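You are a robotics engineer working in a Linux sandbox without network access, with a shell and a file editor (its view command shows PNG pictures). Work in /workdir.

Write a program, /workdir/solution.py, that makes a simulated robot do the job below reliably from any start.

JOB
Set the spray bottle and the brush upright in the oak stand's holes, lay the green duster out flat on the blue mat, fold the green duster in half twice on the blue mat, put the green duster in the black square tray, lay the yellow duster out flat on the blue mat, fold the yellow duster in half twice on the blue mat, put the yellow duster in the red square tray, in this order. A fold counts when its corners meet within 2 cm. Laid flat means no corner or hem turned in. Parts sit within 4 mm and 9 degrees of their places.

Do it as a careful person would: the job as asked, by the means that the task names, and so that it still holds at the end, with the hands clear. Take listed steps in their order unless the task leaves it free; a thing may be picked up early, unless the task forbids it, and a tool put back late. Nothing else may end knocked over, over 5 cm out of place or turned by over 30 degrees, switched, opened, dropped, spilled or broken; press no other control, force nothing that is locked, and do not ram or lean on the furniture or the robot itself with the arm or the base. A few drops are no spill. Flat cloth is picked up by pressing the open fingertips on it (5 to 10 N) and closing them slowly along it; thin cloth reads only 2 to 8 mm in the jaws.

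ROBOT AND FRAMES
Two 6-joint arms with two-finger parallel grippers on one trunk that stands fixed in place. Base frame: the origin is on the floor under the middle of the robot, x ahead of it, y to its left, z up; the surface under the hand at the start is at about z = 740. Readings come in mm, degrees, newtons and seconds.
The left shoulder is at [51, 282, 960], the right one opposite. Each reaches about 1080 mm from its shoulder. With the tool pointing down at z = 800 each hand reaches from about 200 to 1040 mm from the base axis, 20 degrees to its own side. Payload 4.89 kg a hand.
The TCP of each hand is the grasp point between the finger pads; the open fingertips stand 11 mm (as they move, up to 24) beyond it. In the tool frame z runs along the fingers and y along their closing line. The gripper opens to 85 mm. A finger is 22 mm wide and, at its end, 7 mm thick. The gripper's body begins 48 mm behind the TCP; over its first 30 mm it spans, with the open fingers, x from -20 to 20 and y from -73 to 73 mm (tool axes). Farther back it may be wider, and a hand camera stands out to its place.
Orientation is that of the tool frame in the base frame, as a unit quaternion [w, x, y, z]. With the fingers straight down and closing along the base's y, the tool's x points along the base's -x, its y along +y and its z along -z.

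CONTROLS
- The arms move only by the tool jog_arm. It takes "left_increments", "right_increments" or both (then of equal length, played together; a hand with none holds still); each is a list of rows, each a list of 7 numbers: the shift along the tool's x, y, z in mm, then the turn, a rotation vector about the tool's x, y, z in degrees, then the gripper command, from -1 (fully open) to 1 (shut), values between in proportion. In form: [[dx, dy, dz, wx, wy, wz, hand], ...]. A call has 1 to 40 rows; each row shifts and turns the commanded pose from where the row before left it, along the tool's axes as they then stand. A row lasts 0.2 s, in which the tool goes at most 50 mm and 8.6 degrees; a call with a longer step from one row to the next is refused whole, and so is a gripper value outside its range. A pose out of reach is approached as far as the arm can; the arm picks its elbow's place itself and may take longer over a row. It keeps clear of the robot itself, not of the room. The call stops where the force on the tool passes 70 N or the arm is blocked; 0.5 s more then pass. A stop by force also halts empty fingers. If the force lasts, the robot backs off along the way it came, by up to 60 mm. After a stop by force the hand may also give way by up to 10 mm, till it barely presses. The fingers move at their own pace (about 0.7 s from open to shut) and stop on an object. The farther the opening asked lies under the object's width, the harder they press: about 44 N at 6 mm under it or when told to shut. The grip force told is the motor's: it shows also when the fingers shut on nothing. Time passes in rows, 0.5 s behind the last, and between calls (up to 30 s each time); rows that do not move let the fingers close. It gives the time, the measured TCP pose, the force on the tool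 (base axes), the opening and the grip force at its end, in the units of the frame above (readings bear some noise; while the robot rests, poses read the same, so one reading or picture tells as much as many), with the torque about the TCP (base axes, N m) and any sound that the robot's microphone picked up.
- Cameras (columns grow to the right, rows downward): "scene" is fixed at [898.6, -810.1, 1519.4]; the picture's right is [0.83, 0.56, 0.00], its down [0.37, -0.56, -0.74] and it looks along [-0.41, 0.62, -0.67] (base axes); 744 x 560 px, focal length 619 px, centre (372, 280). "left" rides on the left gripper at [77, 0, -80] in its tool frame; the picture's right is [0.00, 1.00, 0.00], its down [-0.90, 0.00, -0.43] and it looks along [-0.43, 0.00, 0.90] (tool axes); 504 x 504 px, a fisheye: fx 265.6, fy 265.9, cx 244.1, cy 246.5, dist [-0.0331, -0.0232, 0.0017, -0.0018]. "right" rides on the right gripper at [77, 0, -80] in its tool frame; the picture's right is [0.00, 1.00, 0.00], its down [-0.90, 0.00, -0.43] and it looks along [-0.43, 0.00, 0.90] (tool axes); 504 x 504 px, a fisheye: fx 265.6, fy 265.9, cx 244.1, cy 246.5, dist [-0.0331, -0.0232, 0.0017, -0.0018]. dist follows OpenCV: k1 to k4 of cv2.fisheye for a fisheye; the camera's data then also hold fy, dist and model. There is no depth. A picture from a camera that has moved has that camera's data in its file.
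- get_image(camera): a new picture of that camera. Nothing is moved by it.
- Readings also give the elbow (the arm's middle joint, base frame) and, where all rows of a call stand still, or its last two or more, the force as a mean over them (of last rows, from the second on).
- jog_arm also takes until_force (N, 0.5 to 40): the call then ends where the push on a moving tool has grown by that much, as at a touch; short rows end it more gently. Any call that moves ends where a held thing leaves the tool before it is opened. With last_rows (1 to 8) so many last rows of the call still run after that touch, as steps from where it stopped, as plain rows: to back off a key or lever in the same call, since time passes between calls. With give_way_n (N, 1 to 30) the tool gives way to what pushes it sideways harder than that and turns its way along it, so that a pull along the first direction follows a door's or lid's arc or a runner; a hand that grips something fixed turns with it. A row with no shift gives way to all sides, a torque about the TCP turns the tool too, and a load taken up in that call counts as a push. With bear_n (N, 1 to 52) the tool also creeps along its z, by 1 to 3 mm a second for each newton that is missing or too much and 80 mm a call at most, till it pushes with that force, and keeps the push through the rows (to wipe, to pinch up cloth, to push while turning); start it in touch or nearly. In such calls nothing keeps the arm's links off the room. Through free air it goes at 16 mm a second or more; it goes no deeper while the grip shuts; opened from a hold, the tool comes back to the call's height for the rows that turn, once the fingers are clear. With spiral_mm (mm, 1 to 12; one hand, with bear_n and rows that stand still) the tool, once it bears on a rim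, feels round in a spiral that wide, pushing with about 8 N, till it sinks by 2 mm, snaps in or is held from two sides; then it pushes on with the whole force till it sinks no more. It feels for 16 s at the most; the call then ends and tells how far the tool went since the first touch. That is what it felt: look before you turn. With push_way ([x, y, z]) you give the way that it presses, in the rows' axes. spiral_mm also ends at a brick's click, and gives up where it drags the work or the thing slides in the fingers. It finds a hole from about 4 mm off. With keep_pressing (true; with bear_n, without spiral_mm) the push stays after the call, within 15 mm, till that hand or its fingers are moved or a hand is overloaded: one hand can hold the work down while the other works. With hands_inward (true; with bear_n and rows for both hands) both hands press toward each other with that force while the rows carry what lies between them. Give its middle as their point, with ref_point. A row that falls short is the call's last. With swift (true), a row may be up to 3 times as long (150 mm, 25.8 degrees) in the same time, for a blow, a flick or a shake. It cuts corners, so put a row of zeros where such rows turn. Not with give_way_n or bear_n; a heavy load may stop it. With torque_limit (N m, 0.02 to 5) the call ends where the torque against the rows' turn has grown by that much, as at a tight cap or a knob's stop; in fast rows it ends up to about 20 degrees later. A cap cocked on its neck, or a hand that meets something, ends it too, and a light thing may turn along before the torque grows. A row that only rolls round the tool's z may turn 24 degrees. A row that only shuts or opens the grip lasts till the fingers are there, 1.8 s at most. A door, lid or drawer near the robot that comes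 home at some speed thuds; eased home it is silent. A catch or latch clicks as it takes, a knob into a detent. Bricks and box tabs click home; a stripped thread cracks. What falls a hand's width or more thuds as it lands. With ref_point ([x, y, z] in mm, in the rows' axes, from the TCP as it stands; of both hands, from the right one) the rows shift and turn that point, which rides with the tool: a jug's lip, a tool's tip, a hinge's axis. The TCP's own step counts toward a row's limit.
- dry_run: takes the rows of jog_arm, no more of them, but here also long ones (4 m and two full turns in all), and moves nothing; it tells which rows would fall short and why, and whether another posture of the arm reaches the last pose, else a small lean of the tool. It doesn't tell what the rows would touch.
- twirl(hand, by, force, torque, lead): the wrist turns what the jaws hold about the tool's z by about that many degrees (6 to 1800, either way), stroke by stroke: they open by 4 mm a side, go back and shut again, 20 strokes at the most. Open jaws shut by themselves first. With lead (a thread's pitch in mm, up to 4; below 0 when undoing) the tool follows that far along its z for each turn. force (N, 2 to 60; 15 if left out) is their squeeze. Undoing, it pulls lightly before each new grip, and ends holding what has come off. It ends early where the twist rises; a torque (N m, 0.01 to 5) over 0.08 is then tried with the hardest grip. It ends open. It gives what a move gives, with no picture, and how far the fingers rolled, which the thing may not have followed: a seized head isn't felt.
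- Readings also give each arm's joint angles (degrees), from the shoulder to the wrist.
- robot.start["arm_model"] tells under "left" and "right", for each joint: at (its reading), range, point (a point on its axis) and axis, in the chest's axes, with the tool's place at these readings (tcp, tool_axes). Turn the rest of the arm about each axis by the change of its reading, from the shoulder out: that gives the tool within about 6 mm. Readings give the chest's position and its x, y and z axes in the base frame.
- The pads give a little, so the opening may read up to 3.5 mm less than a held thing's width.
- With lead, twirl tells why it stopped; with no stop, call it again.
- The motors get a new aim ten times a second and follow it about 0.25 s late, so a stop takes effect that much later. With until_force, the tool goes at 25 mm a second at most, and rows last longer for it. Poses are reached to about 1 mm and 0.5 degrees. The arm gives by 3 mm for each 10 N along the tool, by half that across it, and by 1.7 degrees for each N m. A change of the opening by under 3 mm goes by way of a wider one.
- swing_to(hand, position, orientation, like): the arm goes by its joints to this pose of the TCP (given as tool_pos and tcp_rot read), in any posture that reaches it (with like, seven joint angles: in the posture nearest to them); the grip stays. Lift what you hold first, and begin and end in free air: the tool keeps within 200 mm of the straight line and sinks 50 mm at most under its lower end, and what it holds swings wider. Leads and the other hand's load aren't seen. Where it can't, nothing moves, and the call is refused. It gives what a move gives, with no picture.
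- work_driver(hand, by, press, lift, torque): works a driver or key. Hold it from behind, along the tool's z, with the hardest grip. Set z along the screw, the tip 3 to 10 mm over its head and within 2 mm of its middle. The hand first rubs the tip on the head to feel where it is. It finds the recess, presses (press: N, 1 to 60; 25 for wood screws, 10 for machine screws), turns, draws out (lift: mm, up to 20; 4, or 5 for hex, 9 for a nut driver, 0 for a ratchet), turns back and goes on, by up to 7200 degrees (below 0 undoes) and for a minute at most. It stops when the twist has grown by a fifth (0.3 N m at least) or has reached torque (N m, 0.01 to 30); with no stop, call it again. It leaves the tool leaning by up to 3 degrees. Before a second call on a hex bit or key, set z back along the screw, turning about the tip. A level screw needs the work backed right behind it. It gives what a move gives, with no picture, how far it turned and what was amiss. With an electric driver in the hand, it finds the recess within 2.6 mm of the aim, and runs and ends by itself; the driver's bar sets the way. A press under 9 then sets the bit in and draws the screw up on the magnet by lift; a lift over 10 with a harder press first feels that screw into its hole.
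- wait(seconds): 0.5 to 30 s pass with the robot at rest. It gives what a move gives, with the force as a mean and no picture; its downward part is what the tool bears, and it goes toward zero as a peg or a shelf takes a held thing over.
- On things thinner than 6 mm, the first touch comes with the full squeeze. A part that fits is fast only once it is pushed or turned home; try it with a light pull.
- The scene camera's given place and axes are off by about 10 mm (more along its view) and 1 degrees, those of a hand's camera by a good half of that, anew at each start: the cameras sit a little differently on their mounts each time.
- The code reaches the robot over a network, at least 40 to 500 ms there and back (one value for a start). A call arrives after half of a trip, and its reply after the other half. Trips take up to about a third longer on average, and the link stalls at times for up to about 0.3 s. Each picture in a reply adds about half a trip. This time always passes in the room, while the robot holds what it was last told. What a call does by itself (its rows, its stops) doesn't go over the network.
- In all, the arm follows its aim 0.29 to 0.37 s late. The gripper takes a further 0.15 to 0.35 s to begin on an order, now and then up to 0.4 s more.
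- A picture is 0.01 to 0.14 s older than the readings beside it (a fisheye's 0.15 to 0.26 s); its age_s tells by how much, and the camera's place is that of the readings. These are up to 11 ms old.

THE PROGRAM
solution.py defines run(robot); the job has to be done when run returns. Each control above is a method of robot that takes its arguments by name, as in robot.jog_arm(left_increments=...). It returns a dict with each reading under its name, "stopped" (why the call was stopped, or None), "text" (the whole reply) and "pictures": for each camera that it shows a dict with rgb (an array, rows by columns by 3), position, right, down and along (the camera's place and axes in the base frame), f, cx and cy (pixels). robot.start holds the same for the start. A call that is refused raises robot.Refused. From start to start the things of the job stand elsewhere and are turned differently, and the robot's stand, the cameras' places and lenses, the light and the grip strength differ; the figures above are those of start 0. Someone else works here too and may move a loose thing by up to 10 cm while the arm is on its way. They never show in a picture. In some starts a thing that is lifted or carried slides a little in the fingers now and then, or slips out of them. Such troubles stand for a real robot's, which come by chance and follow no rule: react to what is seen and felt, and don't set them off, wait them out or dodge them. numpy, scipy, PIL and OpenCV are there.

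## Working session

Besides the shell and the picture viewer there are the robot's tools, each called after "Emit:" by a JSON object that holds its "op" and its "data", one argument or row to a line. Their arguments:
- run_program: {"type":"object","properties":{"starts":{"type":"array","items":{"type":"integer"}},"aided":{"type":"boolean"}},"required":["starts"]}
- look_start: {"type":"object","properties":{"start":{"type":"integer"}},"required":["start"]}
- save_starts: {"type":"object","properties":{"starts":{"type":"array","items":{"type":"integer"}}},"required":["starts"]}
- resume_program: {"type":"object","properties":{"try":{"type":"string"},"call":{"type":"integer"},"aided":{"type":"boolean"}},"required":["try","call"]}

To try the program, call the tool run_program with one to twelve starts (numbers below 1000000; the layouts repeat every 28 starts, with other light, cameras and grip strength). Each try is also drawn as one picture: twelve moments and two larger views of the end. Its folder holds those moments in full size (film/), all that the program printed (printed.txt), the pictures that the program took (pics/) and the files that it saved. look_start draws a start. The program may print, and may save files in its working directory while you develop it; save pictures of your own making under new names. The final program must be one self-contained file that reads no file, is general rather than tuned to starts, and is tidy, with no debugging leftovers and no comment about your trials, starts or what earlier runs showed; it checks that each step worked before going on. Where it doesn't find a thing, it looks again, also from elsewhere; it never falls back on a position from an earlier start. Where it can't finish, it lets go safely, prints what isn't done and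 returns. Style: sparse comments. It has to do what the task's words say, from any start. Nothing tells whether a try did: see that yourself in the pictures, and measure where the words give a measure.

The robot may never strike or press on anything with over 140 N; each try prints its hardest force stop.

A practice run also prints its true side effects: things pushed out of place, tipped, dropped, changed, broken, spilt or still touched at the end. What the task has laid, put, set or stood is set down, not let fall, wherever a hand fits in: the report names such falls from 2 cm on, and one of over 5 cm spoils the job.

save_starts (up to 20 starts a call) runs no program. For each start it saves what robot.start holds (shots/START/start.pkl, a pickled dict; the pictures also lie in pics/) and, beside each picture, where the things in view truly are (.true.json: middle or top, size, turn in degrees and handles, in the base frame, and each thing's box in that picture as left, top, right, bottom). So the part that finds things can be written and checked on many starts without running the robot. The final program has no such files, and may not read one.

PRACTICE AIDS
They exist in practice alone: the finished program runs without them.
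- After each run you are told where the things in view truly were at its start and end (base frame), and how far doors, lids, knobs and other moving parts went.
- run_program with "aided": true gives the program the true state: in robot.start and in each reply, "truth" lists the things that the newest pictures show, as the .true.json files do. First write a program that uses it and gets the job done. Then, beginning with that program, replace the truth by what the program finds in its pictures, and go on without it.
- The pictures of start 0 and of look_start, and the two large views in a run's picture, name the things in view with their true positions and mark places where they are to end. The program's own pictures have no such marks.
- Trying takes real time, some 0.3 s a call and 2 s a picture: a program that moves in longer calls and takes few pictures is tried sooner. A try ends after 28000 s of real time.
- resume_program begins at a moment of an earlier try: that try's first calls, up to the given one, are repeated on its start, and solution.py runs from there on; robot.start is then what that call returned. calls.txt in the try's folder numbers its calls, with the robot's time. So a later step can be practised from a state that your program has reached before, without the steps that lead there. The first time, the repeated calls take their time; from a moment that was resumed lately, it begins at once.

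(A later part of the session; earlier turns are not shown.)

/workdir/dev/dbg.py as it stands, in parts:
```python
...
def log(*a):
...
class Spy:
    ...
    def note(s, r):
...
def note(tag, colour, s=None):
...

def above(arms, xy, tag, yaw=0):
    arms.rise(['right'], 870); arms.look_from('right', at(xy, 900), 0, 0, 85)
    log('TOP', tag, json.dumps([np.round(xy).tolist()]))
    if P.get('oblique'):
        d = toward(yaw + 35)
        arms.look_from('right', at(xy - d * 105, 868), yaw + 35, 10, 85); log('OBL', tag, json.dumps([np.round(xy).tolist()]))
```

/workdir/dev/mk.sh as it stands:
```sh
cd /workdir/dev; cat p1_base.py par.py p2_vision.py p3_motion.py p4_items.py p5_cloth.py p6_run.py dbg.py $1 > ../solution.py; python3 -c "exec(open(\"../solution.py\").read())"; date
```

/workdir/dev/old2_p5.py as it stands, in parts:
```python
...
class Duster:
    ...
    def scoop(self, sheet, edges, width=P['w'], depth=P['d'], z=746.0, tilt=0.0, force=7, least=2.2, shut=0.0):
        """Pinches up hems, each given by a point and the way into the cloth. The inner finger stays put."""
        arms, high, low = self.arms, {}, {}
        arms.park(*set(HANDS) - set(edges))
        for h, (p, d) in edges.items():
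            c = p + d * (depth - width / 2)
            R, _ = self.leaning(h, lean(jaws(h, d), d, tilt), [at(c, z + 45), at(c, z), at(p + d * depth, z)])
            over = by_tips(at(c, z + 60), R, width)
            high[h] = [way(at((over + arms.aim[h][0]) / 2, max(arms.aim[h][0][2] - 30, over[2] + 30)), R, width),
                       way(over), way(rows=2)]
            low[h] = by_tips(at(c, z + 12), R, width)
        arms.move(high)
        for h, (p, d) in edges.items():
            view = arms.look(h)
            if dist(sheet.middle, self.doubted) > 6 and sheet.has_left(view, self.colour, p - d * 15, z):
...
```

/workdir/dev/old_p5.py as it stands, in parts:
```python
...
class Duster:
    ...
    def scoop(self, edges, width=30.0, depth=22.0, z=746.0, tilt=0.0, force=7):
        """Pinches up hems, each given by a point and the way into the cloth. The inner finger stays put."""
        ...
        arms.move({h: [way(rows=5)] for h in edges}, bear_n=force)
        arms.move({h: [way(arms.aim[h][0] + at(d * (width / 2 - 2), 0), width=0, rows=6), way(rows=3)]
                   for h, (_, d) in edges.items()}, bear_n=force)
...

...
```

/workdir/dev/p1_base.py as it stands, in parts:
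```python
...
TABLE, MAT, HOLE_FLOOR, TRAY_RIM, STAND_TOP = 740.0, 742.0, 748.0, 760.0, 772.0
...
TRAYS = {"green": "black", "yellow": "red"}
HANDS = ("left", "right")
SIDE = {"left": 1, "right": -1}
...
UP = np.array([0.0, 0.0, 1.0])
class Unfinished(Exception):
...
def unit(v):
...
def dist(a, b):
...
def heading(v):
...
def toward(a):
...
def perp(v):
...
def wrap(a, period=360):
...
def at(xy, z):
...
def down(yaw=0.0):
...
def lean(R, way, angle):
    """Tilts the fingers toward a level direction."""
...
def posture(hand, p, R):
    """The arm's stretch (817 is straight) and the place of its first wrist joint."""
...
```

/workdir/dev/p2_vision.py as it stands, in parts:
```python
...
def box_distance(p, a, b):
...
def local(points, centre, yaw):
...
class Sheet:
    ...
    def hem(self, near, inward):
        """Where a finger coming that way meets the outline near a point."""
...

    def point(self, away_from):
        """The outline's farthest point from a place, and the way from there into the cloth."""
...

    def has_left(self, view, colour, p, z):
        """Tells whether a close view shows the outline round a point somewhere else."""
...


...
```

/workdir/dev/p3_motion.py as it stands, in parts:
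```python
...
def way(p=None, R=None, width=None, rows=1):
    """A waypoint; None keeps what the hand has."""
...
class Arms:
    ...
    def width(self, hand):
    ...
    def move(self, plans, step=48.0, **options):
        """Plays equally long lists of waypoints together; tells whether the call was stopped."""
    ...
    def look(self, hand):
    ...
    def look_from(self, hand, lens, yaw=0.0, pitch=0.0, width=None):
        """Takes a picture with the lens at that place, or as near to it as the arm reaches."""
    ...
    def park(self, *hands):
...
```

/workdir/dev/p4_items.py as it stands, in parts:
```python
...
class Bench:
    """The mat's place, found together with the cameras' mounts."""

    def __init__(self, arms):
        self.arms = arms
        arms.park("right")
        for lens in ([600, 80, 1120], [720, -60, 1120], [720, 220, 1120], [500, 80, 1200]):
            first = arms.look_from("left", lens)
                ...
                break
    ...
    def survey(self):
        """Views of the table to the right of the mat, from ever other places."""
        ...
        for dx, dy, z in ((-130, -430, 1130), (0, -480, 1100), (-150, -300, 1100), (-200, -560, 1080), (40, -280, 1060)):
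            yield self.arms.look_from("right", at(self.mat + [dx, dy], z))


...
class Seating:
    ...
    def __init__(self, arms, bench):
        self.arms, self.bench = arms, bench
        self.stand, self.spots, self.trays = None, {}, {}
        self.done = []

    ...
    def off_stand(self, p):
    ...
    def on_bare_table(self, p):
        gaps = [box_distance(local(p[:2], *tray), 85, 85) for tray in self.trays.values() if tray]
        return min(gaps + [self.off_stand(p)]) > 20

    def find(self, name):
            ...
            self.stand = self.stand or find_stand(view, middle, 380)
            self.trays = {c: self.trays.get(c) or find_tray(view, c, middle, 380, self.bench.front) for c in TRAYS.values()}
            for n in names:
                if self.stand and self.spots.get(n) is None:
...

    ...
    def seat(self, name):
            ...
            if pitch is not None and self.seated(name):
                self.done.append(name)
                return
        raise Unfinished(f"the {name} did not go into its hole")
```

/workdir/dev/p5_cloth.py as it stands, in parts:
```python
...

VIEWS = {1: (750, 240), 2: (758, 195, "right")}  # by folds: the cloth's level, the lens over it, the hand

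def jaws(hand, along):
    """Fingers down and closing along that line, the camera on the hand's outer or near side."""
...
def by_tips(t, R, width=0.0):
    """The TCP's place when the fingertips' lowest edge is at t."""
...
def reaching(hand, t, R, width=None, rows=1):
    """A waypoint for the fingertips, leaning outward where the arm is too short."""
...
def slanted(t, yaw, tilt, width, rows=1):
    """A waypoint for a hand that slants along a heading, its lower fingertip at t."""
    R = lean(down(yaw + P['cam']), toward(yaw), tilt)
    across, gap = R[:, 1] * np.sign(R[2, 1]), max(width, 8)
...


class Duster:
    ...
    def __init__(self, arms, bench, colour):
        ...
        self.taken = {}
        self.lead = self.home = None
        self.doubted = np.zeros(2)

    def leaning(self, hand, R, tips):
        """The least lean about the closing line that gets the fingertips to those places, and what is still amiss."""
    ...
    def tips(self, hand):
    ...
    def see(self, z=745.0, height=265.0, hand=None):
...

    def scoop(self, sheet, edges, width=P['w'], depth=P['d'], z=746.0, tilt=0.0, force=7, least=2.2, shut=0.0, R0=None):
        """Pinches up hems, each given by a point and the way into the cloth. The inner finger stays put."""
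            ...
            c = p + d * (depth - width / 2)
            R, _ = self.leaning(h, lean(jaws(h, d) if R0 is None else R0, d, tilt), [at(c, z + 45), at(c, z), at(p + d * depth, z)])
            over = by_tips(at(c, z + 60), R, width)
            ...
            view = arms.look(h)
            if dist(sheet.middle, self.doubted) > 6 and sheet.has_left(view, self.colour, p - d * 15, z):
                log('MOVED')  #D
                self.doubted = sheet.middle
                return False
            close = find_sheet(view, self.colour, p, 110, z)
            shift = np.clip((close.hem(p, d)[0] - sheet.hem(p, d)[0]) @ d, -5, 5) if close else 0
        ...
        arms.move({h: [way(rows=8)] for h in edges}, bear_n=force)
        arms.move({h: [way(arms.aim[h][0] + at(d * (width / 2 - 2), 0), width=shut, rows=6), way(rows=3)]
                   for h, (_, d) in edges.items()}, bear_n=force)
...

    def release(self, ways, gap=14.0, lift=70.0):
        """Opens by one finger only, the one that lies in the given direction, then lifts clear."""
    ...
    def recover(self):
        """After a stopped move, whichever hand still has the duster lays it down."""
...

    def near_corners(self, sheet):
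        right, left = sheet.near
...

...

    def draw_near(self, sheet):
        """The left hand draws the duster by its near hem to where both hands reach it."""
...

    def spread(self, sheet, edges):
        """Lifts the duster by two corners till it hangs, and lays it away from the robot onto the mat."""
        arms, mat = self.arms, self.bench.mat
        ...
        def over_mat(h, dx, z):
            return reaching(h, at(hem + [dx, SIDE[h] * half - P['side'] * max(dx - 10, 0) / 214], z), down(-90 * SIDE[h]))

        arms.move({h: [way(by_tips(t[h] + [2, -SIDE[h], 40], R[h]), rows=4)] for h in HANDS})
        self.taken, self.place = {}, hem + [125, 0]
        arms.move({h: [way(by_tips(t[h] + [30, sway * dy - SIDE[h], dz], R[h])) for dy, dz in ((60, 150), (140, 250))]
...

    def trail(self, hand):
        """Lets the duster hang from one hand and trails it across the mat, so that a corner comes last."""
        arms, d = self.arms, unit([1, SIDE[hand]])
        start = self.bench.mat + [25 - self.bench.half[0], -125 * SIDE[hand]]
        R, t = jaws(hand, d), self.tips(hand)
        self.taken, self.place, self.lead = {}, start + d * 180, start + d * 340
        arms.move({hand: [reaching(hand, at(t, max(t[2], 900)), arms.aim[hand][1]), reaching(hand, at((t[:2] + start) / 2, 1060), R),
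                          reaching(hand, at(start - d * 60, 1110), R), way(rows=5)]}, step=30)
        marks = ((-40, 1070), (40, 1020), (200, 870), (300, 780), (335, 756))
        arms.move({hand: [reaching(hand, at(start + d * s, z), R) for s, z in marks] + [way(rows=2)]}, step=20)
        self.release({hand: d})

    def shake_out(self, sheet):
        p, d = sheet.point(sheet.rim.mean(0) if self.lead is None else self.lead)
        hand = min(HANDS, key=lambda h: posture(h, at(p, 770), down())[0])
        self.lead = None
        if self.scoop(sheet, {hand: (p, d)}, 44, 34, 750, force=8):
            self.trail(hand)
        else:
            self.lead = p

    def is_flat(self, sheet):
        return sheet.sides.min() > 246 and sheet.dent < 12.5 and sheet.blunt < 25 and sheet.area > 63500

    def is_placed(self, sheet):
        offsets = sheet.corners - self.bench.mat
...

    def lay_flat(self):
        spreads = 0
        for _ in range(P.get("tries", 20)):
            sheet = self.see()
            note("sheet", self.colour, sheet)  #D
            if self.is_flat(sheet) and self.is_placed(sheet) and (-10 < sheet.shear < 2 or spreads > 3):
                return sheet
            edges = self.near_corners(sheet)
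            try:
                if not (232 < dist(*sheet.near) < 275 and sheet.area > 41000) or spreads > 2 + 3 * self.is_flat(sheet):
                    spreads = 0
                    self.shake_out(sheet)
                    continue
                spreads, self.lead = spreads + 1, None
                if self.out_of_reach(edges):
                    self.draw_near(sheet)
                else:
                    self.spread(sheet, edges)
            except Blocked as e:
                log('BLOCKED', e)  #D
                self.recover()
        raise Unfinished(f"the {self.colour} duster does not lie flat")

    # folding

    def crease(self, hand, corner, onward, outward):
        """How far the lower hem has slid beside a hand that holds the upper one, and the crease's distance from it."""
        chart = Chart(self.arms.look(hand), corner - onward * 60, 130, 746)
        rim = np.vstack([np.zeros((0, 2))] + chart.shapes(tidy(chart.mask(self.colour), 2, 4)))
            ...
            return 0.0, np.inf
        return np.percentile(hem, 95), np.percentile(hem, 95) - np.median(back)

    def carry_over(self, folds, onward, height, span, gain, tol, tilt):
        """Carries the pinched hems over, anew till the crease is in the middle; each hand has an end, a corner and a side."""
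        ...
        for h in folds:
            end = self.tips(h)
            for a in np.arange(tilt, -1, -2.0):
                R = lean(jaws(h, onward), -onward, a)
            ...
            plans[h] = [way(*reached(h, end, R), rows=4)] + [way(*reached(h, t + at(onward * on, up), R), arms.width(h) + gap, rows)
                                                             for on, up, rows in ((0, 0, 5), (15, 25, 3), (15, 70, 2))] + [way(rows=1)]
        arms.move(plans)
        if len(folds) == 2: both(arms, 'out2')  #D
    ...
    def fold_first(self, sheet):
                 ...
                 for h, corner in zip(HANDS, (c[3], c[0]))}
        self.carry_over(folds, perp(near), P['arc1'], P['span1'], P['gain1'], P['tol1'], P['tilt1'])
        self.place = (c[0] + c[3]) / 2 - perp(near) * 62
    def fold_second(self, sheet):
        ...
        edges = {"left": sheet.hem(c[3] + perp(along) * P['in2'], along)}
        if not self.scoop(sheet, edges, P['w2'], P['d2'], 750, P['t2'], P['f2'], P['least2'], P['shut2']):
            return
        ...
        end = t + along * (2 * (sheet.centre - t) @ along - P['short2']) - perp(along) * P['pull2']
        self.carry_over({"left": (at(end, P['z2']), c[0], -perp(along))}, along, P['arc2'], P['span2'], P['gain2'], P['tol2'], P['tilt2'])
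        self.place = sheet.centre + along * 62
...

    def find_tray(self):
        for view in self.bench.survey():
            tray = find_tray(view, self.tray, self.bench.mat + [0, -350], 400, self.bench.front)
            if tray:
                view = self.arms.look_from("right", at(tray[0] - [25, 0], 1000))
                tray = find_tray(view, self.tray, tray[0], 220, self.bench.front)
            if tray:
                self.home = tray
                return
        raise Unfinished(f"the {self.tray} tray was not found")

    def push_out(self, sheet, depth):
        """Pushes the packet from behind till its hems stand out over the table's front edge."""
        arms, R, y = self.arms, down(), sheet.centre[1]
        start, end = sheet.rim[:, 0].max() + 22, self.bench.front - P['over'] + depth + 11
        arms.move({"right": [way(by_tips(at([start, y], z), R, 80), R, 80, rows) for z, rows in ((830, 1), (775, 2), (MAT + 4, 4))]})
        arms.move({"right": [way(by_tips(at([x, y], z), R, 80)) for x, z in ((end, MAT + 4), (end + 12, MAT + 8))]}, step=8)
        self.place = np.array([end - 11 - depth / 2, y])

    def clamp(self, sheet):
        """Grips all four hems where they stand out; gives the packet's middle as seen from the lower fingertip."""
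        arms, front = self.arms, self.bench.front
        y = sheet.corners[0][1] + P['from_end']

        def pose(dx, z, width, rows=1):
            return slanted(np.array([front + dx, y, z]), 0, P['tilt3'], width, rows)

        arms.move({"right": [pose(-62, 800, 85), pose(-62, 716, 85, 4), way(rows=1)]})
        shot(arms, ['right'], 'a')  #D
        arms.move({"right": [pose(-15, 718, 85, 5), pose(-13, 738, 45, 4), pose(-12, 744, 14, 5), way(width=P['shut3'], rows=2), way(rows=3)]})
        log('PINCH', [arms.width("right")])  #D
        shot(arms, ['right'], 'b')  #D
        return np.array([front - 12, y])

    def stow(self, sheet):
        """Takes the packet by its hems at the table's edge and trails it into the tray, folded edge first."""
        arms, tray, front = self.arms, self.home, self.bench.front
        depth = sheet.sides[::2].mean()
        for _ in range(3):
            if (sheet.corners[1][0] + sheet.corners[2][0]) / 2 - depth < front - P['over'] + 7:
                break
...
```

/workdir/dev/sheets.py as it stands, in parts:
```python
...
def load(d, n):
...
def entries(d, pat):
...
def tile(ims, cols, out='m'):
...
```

View /workdir/v/m.png

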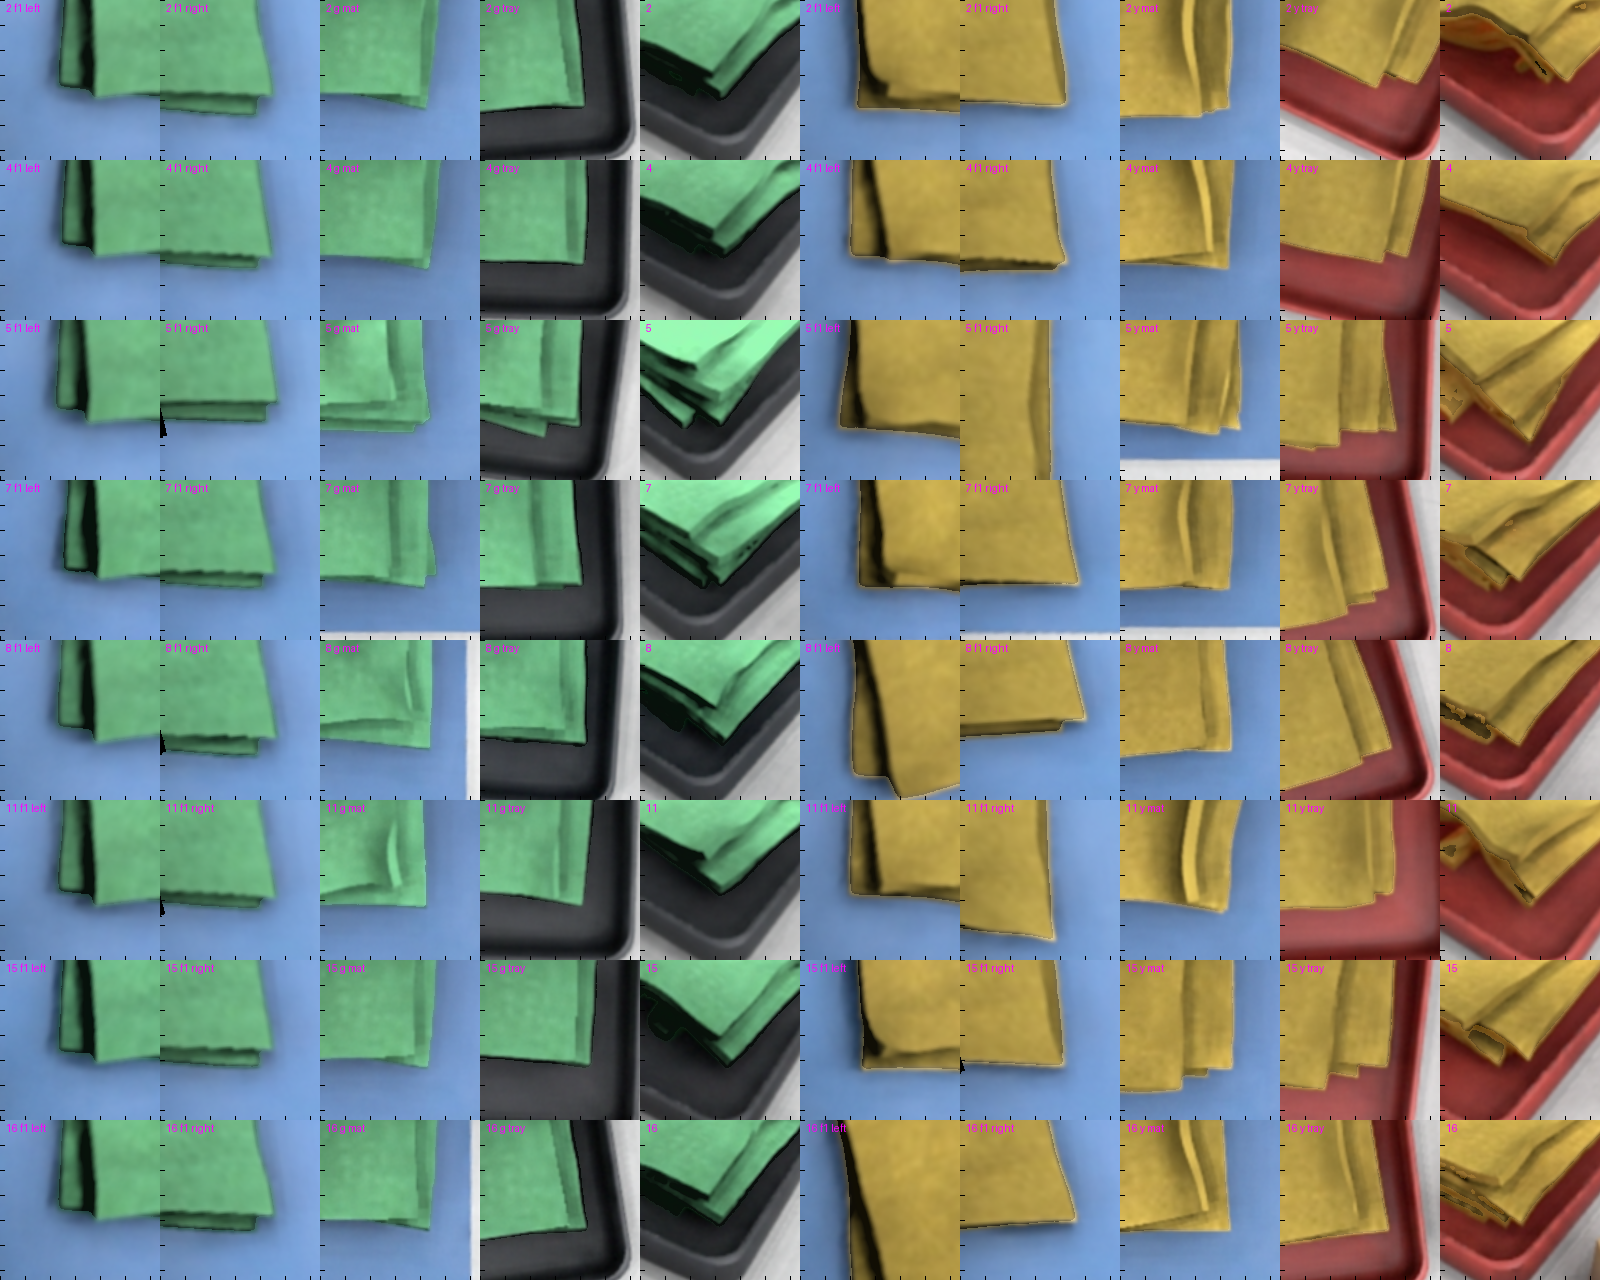

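```bash
cd /workdir/dev; cat > t_raw.py <<'E'
from sheets import *
ims=[]
def add(d,n,tag):
    v=load(d,n); im=Image.fromarray(np.uint8(v.pic['rgb'])).crop((70,110,430,400)).resize((400,322)); ImageDraw.Draw(im).text((3,3),tag,fill=(255,0,255)); ims.append(im)
d='/workdir/runs/035_start5'
for n,l in entries(d,'CREASE.*(14.7|26.2)'): add(d,n,l)
for s,k in ((16,1),(8,1),(5,0)):
    d=f'/workdir/runs/035_start{s}'
    e=list(entries(d,'SHOT out2'))[-2:]; c=[x for x in entries(d,'CREASE') if x[0]<e[0][0]][-1]
    add(d,c[0]-k,f'{s} held'); add(d,e[1-k][0],f'{s} out')
    print(*[l[:200] for l in open(d+'/log.txt') if l.startswith((f'#{c[0]-2} ',f'#{c[0]+1} '))], [l[:120] for l in open(d+'/log.txt') if 'yellow' in l and l.startswith('NOTE')][-5:-3])
tile(ims,4)
E
python3 t_raw.py
```

```text
#139 t=349.2 carry_over:1098<fold_first:1137<finish:1236  | l [560.5, 141.0, 782.8] F[-0.5, -0.3, 1.0] w2.7 | r [547.3, -70.0, 781.4] F[-0.1, -0.6, -0.5] w2.8  
 #142 t=354.9 carry_over:1122<fold_first:1137<finish:1236  | l [519.5, 143.3, 857.8] F[0.1, -0.1, 0.0] w32.8 | r [505.2, -69.5, 855.5] F[0.2, -0.2, -0.1] w32.3  
 ['NOTE sheet yellow c [[515, -85], [766, -93], [774, 155], [521, 171]] sides [251.1 248.6 254.  256.1] size [265.9 263.1] ', 'NOTE fold1 yellow c [[518, -92], [643, -74], [611, 193], [487, 162]] sides [126.4 268.4 127.9 256.4] size [130.3 275.7] ']
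#152 t=335.3 carry_over:1098<fold_first:1137<finish:1236  | l [563.7, 142.2, 784.2] F[0.4, -0.6, 0.0] w3.1 | r [553.9, -70.8, 783.8] F[-0.1, 0.7, 1.0] w2.4  
 #155 t=340.1 carry_over:1122<fold_first:1137<finish:1236  | l [521.1, 144.7, 859.3] F[-0.1, 0.4, 1.3] w32.7 | r [510.2, -69.7, 860.0] F[-0.3, -0.4, 0.9] w32.7  
 ['NOTE sheet yellow c [[509, -84], [762, -94], [770, 158], [517, 173]] sides [253.2 252.6 253.9 257.1] size [265.3 265. ] ', 'NOTE fold1 yellow c [[521, -94], [641, -79], [621, 191], [496, 164]] sides [121.5 270.3 127.8 259.7] size [130.4 279. ] ']
#244 t=485.4 carry_over:1098<fold_first:1137<finish:1236  | l [568.9, 98.9, 784.2] F[-0.3, -0.8, 1.5] w3.3 | r [568.1, -113.6, 785.2] F[0.0, 0.3, 1.3] w4.6  
 #247 t=489.5 carry_over:1122<fold_first:1137<finish:1236  | l [526.3, 98.2, 860.1] F[-0.3, 0.7, -0.3] w33.9 | r [525.6, -113.7, 861.1] F[-0.2, 0.2, 0.4] w34.4  
 ['NOTE sheet yellow c [[522, -130], [773, -129], [769, 123], [518, 127]] sides [251.  252.  250.5 256.5] size [260.7 266.4', 'NOTE fold1 yellow c [[491, -122], [617, -134], [641, 134], [517, 130]] sides [126.6 269.1 124.2 253.4] size [130.4 272.3']
```

View /workdir/v/m.png

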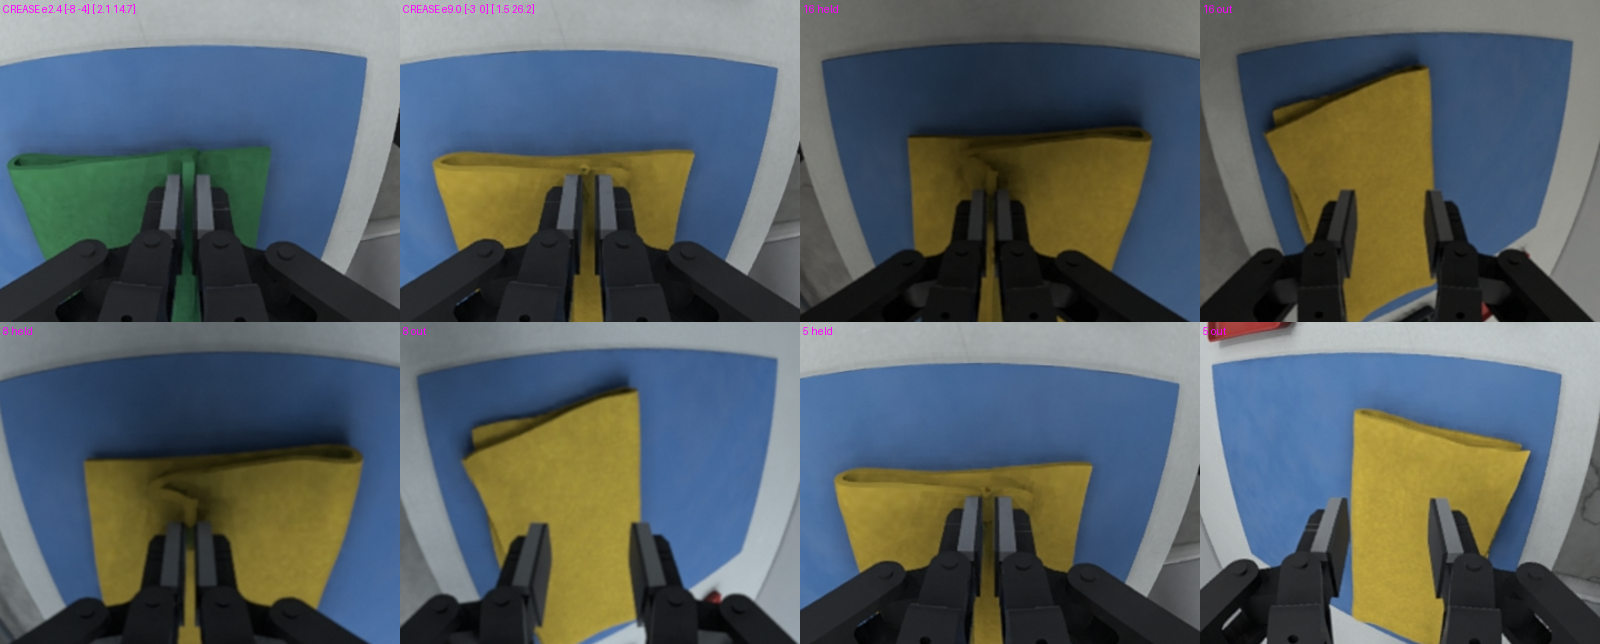

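```bash
cd /workdir/dev; cp p5_cloth.py old5_p5.py; cp p4_items.py old5_p4.py; python3 - <<'E'
s=open('p2_vision.py').read()
a=s.index('    def point(self, away_from):'); b=s.index('    def has_left')
s=s[:a]+'''    def inward(self, p):
        return unit(self.rim[np.linalg.norm(self.rim - p, axis=1) < 40].mean(0) - p)

    def polygon(self):
        """The corners of the outline's hull, anticlockwise."""
        return cv2.approxPolyDP(cv2.convexHull(np.float32(self.rim)), 7, True)[:, 0].astype(float)

'''+s[b:]
open('p2_vision.py','w').write(s)

s=open('p4_items.py').read()
s=s.replace('''        self.arms = arms
        arms.park("right")
''','''        self.arms, self.stand, self.trays = arms, None, {}
        arms.park("right")
''')
s=s.replace('''"""The mat's place, found together with the cameras' mounts."""''','''"""Where the mat, the trays and the stand are; the cameras' mounts are found together with the mat."""''')
s=s.replace('''            yield self.arms.look_from("right", at(self.mat + [dx, dy], z))
''','''            view = self.arms.look_from("right", at(self.mat + [dx, dy], z))
            for colour in TRAYS.values():
                self.trays[colour] = self.trays.get(colour) or find_tray(view, colour, self.mat + [0, -380], 400, self.front)
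            yield view

    def off_trays(self, p):
        """The distance from each known tray's rim, negative inside."""
        return {colour: box_distance(local(p[:2], *tray), 85, 85) for colour, tray in self.trays.items() if tray}
''')
s=s.replace("self.stand, self.spots, self.trays = None, {}, {}\n        self.done = []","self.stand, self.spots, self.done = None, {}, []")
s=s.replace('''        gaps = [box_distance(local(p[:2], *tray), 85, 85) for tray in self.trays.values() if tray]
        return min(gaps + [self.off_stand(p)]) > 20''','''        return min([self.off_stand(p), *self.bench.off_trays(p).values()]) > 20''')
s=s.replace("self.stand, self.spots, self.trays = None, {}, {}\n        for view","self.stand, self.spots, self.bench.trays = None, {}, {}\n        for view")
s=s.replace("            self.trays = {c: self.trays.get(c) or find_tray(view, c, middle, 380, self.bench.front) for c in TRAYS.values()}\n","")
s=s.replace("                self.done.append(name)\n","                self.done.append(name)\n                self.bench.stand = self.stand\n")
open('p4_items.py','w').write(s)

s=open('p5_cloth.py').read()
s=s.replace('''        self.lead = self.home = None
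        self.doubted = np.zeros(2)
''','''        self.doubted = np.zeros(2)
        self.chance = np.random.default_rng(0)
''')
s=s.replace('''            if dist(sheet.middle, self.doubted) > 6 and sheet.has_left(view, self.colour, p - d * 15, z):
                log('MOVED')  #D
                self.doubted = sheet.middle
                return False
''','''            if self.was_moved(sheet, view, p - d * 15, z):
                return False
''')
s=s.replace('''    def scoop(self, sheet, edges,''','''    def was_moved(self, sheet, view, p, z):
        """A close view may differ by the cloth's height alone, so each place is doubted only once."""
        if dist(sheet.middle, self.doubted) < 6 or not sheet.has_left(view, self.colour, p, z):
            return False
        log('MOVED')  #D
        self.doubted = sheet.middle
        return True

    def scoop(self, sheet, edges,''')
s=s.replace("force=7, least=2.2, shut=0.0, R0=None):","force=7, least=2.0):").replace("lean(jaws(h, d) if R0 is None else R0, d, tilt)","lean(jaws(h, d), d, tilt)").replace("width=shut, rows=6","width=0, rows=6").replace(", P['least2'], P['shut2'])",", P['least2'])")
a=s.index('    def near_corners(self, sheet):'); b=s.index('    def draw_near')
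s=s[:a]+'''    def can_pinch(self, p):
        """Tells whether the fingers find level ground and room there."""
        bench = self.bench
        rims = [abs(d) if colour == self.tray else d for colour, d in bench.off_trays(p).items()]
        return p[0] > bench.front + 24 and min(rims + [60]) > 32 and (not bench.stand or dist(p, bench.stand[0]) > 120)

    def ends(self, sheet, right, left, inward):
        along = unit(left - right)
        return {"left": sheet.hem(left - along * 22, inward), "right": sheet.hem(right + along * 22, inward)}

    def out_of_reach(self, edges):
        return max(self.leaning(h, jaws(h, d), [at(p, 790), at(p + d * 26, 746)])[1] for h, (p, d) in edges.items()) > 0

    def long_side(self, sheet):
        """Two pinches on a straight side of the outline, best one between two square corners."""
        corners, found = sheet.polygon(), []
        steps = np.roll(corners, -1, 0) - corners
        skew = [abs(wrap(heading(b) - heading(a) - 90)) for a, b in zip(np.roll(steps, 1, 0), steps)]
        for i, (p, step) in enumerate(zip(corners, steps)):
            length, along = np.linalg.norm(step), unit(step)
            if length < 185 or abs(along[1]) < 0.72:
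                continue
            for slide in {0, max(length - 260, 0)}:
                right, left = sorted((p + along * slide, p + along * min(slide + 260, length)), key=lambda q: q[1])
                edges = self.ends(sheet, right, left, perp(along))
                if all(self.can_pinch(q + d * 8) for q, d in edges.values()) and not self.out_of_reach(edges):
                    flaw = abs(length - 255) / 2 + skew[i] + skew[(i + 1) % len(skew)] + self.chance.normal(0, 20)
                    found.append((flaw, edges))
        return min(found, key=lambda f: f[0])[1] if found else None

'''+s[b:]
s=s.replace('''    def spread(self, sheet, edges):
        """Lifts the duster by two corners till it hangs, and lays it away from the robot onto the mat."""''','''    def spread(self, sheet, edges, farther=0.0):
        """Lifts the duster by two corners till it hangs, and lays it away from the robot onto the mat."""''')
s=s.replace("hem + [dx, SIDE[h] * half - P['side'] * max(dx - 10, 0) / 214]","hem + [dx + farther * (dx + 75) / 300, SIDE[h] * half]")
s=s.replace("self.taken, self.place = {}, hem + [125, 0]","self.taken, self.place = {}, hem + [125 + farther / 2, 0]")
a=s.index('    def trail(self, hand):'); b=s.index('    def is_flat')
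s=s[:a]+'''    def trail(self, hand):
        """Lets the duster hang from one hand and trails it slantwise across the mat."""
        arms, d = self.arms, toward(56 * SIDE[hand])
        start = self.bench.mat + [70 - self.bench.half[0], -140 * SIDE[hand]]
        R, t = jaws(hand, d), self.tips(hand)
        self.taken, self.place = {}, start + d * 180
        arms.move({hand: [reaching(hand, at(t, max(t[2], 900)), arms.aim[hand][1]), reaching(hand, at((t[:2] + start) / 2, 1080), R),
                          reaching(hand, at(start - d * 40, 1110), R), way(rows=5)]}, step=30)
        marks = ((-30, 1070), (40, 1020), (200, 870), (300, 780), (335, 756))
        arms.move({hand: [reaching(hand, at(start + d * s, z), R) for s, z in marks] + [way(rows=2)]}, step=20)
        self.release({hand: d})

    def shake_out(self, sheet):
        """Takes the duster up by one of its points, or else by its middle."""
        spots = [(dist(p, sheet.centre), p, sheet.inward(p)) for p in sheet.polygon()]
        spots += [(-100, (p + sheet.centre * k) / (1 + k), unit(sheet.centre - p)) for p in sheet.rim[::40] for k in (0, 1, 9)]
        spots = [(worth + self.chance.normal(0, 30), p, d) for worth, p, d in spots if self.can_pinch(p + d * 10)]
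        if not spots:
            raise Unfinished(f"the {self.colour} duster lies where it cannot be pinched")
        _, p, d = max(spots, key=lambda s: s[0])
        hand = min(HANDS, key=lambda h: posture(h, at(p, 770), down())[0])
        if self.scoop(sheet, {hand: (p, d)}, 40, 30, 750, force=8):
            self.trail(hand)

'''+s[b:]
a=s.index('    def lay_flat(self):'); b=s.index('    # folding')
s=s[:a]+'''    def lay_flat(self):
        spreads, widest = 0, 0
        for _ in range(P.get("tries", 30)):
            sheet = self.see()
            note("sheet", self.colour, sheet)  #D
            flat = self.is_flat(sheet)
            if flat and self.is_placed(sheet) and (-10 < sheet.shear < 2 or spreads > 2):
                return sheet
            spreads, widest = (0 if sheet.area > widest + 4000 else spreads + 1), max(widest, sheet.area)
            right, left = sheet.near
            edges = self.ends(sheet, right, left, -perp(unit(left - right)))
            usual = (232 < dist(right, left) < 275 and sheet.area > 41000 and abs(unit(left - right)[1]) > 0.72
                     and all(self.can_pinch(p + d * 8) for p, d in edges.values()))
            edges = edges if usual else self.long_side(sheet)
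            try:
                if not edges or spreads > (7 if flat else 3 if usual else 1):
                    spreads, widest = 0, 0
                    self.shake_out(sheet)
                elif self.out_of_reach(edges):
                    self.draw_near(sheet)
                else:
                    self.spread(sheet, edges, 0 if usual else 80)
            except Blocked as e:
                log('BLOCKED', e)  #D
                self.recover()
        raise Unfinished(f"the {self.colour} duster does not lie flat")

'''+s[b:]
s=s.replace("return np.percentile(hem, 95), np.percentile(hem, 95) - np.median(back)","return np.percentile(hem, 95), np.percentile(hem, 95) - np.median(back[back < back.min() + 7])")
s=s.replace("def carry_over(self, folds, onward, height, span, gain, tol, tilt):","def carry_over(self, folds, onward, height, span, gain, tol, tilt, rise):")
s=s.replace("            end = self.tips(h)\n","            end = self.tips(h) + UP * rise\n").replace("P['tilt1'])","P['tilt1'], P['rise1'])").replace("P['tilt2'])","P['tilt2'], P['rise2'])")
s=s.replace("""for on, up, rows in ((0, 0, 5), (15, 25, 3), (15, 70, 2))] + [way(rows=1)]
""","""for on, up, rows in ((0, 0, 5), (15, 25, 3), (15, 70, 2))] + [way(width=70, rows=3)]
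""")
a=s.index('    def find_tray(self):')
s=s[:a]+'''    def find_tray(self):
        bench = self.bench
        bench.trays[self.tray] = None
        for _ in bench.survey():
            if bench.trays[self.tray]:
                near = bench.trays[self.tray][0]
                view = self.arms.look_from("right", at(near - [25, 0], 1000))
                bench.trays[self.tray] = find_tray(view, self.tray, near, 220, bench.front)
            if bench.trays[self.tray]:
                return
        raise Unfinished(f"the {self.tray} tray was not found")

    def push_out(self, sheet, by):
        """Pushes the packet from behind, toward the table's front edge."""
        arms, R, y = self.arms, down(), sheet.centre[1]
        start, end = sheet.rim[:, 0].max() + 22, sheet.corners[1:3, 0].mean() + 11 - by

        def fingers(x, z):
            return way(by_tips(at([x, y], z), R, 80), R, 80)

        arms.move({"right": [fingers(start, 860), fingers(start, 815), way(rows=2)]})
        if self.was_moved(sheet, arms.look("right"), sheet.corners[1], 758):
            return
        arms.move({"right": [fingers(start, 772), way(rows=2)]})
        if not arms.move({"right": [fingers(start, MAT + 4)]}, step=5, until_force=5):
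            arms.move({"right": [fingers(start, MAT + 4), fingers(end, MAT + 4), fingers(end + 12, MAT + 8)]}, step=8)
            self.place = sheet.centre - [by, 0]

    def clamp(self, held):
        """Grips all four hems from above and below, where they stand out over the table's edge."""
        arms = self.arms

        def path(*marks):
            return {"right": [slanted(at(held + [dx, 0], z), 0, 45, width, rows) for dx, z, width, rows in marks]}

        arms.move(path((-50, 850, 85, 1), (-50, 716, 85, 5), (-3, 718, 85, 5), (-1, 738, 45, 4), (0, 744, 14, 5), (0, 744, 0, 5)))
        log('PINCH', [arms.width("right")])  #D
        if arms.width("right") > 6:
            return True
        arms.move(path((-3, 730, 60, 4), (-50, 716, 85, 4)))
        return False

    def stow(self, sheet):
        """Takes the packet by its hems at the table's edge and trails it into the tray, folded edge first."""
        arms, front, tray = self.arms, self.bench.front, self.bench.trays[self.tray]
        depth, back = sheet.sides[::2].mean(), sheet.corners[1:3, 0].mean()
        if back - depth > front - OVERHANG + 7:
            return self.push_out(sheet, back - depth - front + OVERHANG)
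        held = np.array([front - 12, sheet.corners[0][1] + P['from_end']])
        if not self.clamp(held):
            return
        middle = np.array([back - depth / 2, sheet.centre[1]]) - held
        plan = [slanted(at(held + [dx, 0], z), 0, 45, 0) for dx, z in ((6, 775), (35, 825), (80, 875))]
        for last in (False, False, True):
            inward = toward(tray[1])
            goal = tray[0] - inward * (middle[0] + P['back3']) - perp(inward) * middle[1]
            path = [slanted(at(goal + inward * d, z), tray[1], tilt, 0) for d, z, tilt in P['lay3']]
            arms.move({"right": plan + path[:1] + [way(rows=2)]}, step=15)
            seen, plan = find_tray(arms.look("right"), self.tray, tray[0], 260, front, self.colour), []
            log('TRAY', tray, seen)  #D
            if last or not seen or not 8 < dist(seen[0], tray[0]) < 125:
                break
            tray = seen
        self.place, self.bench.trays[self.tray] = tray[0], tray
        arms.move({"right": path[1:] + [way(rows=2)]}, step=15)
        marks = ((0, 752, 35, 4), (-20, 765, 35, 4), (-30, 802, 35, 3), (-30, 862, 85, 4))
        arms.move({"right": [slanted(at(goal + inward * d, z), tray[1], 35, width, rows) for d, z, width, rows in marks]})

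    # the whole course

    def is_folded(self, sheet, folds):
        """A layer whose corner misses by much makes the outline that much longer."""
        ends, edges = sheet.sides[::2], sheet.sides[1::2]
        if folds == 1:
            return 110 < ends.min() and ends.max() < 140 and edges.min() > 242 and 31000 < sheet.area < 35500 and abs(sheet.yaw) < 30
        offset = sheet.centre - self.bench.mat
        return 105 < sheet.sides.min() and sheet.sides.max() < 150 and 15000 < sheet.area < 19800 and -150 < offset[1] and abs(sheet.yaw) < 25

    def is_stowed(self, sheet):
        tray = self.bench.trays.get(self.tray)
        return tray and box_distance(local(sheet.rim, *tray), 85, 85).max() < 6 and 15000 < sheet.area < 22000

    def finish(self):
        """Looks after every step, and goes on from the state that the duster is really in."""
        folds, sheet = 0, None
        for _ in range(20):
            try:
                if folds == 0:
                    self.fold_first(self.lay_flat())
                elif folds == 1:
                    self.fold_second(sheet)
                else:
                    self.stow(sheet)
            except Blocked as e:
                log('BLOCKED', e)  #D
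                self.recover()
            was = folds  #D
            if folds == 1:
                self.find_tray()
            for folds in {0: (1, 0), 1: (2, 1, 0), 2: (2, 0)}[folds]:
                if folds:
                    sheet = self.see(*VIEWS[folds])
                    note('stow' if self.is_stowed(sheet) else 'pushed' if was == 2 else f'fold{folds}', self.colour, sheet)  #D
                    if folds == 2 and P.get('oblique') and (was == 1 and self.is_folded(sheet, 2) or self.is_stowed(sheet)): above(self.arms, sheet.corners[0], self.colour[0] + (' tray' if was == 2 else ' mat'), sheet.yaw, was == 2)  #D
                    if folds == 2 and self.is_stowed(sheet):
                        return
                    if self.is_folded(sheet, folds):
                        break
        raise Unfinished(f"the {self.colour} duster did not get folded and stowed")
'''
s=s.replace('''VIEWS = {1:''','''OVERHANG = 36.0
VIEWS = {1:''').replace("down(yaw + P['cam'])","down(yaw + 90)")
open('p5_cloth.py','w').write(s)
s=open('dbg.py').read()
s=s.replace("def above(arms, xy, tag, yaw=0):","def above(arms, xy, tag, yaw=0, obl=1):").replace("    if P.get('oblique'):\n","    if obl and P.get('oblique') == 1:\n")
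open('dbg.py','w').write(s)
E
cat > par.py <<'E'

P = dict(w=36, d=26, w1=30, d1=19.5, in1=19, short1=19, skew1=2, bias=6.5, arc1=102.5, tilt1=30, rise1=7, gap=30, span1=130.5, gain1=1.0, tol1=2,
         in2=50, w2=39, d2=28, t2=10, f2=9, least2=4, short2=7, pull2=2, z2=770, arc2=94.5, tilt2=48, rise2=0, span2=142, gain2=0.6, tol2=3,
         k2=1.5, from_end=55, back3=-11,
         lay3=((88, 875, 40), (85, 845, 40), (52, 803, 40), (24, 774, 38), (0, 752, 35)))

E
cat > m_all.py <<'E'

def setup(robot): P.update(oblique=2)
E
sh mk.sh m_all.py; python3 - <<'E'
import cv2,numpy as np
r=np.float32([[0,0],[100,0],[100,50],[50,20],[0,50]]); print(cv2.approxPolyDP(cv2.convexHull(r),7,True)[:,0], cv2.approxPolyDP(cv2.convexHull(r[::-1].copy()),7,True)[:,0])
E
```

```text
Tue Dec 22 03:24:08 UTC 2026
[[  0.   0.]
 [100.   0.]
 [100.  50.]
 [  0.  50.]] [[  0.   0.]
 [100.   0.]
 [100.  50.]
 [  0.  50.]]
```

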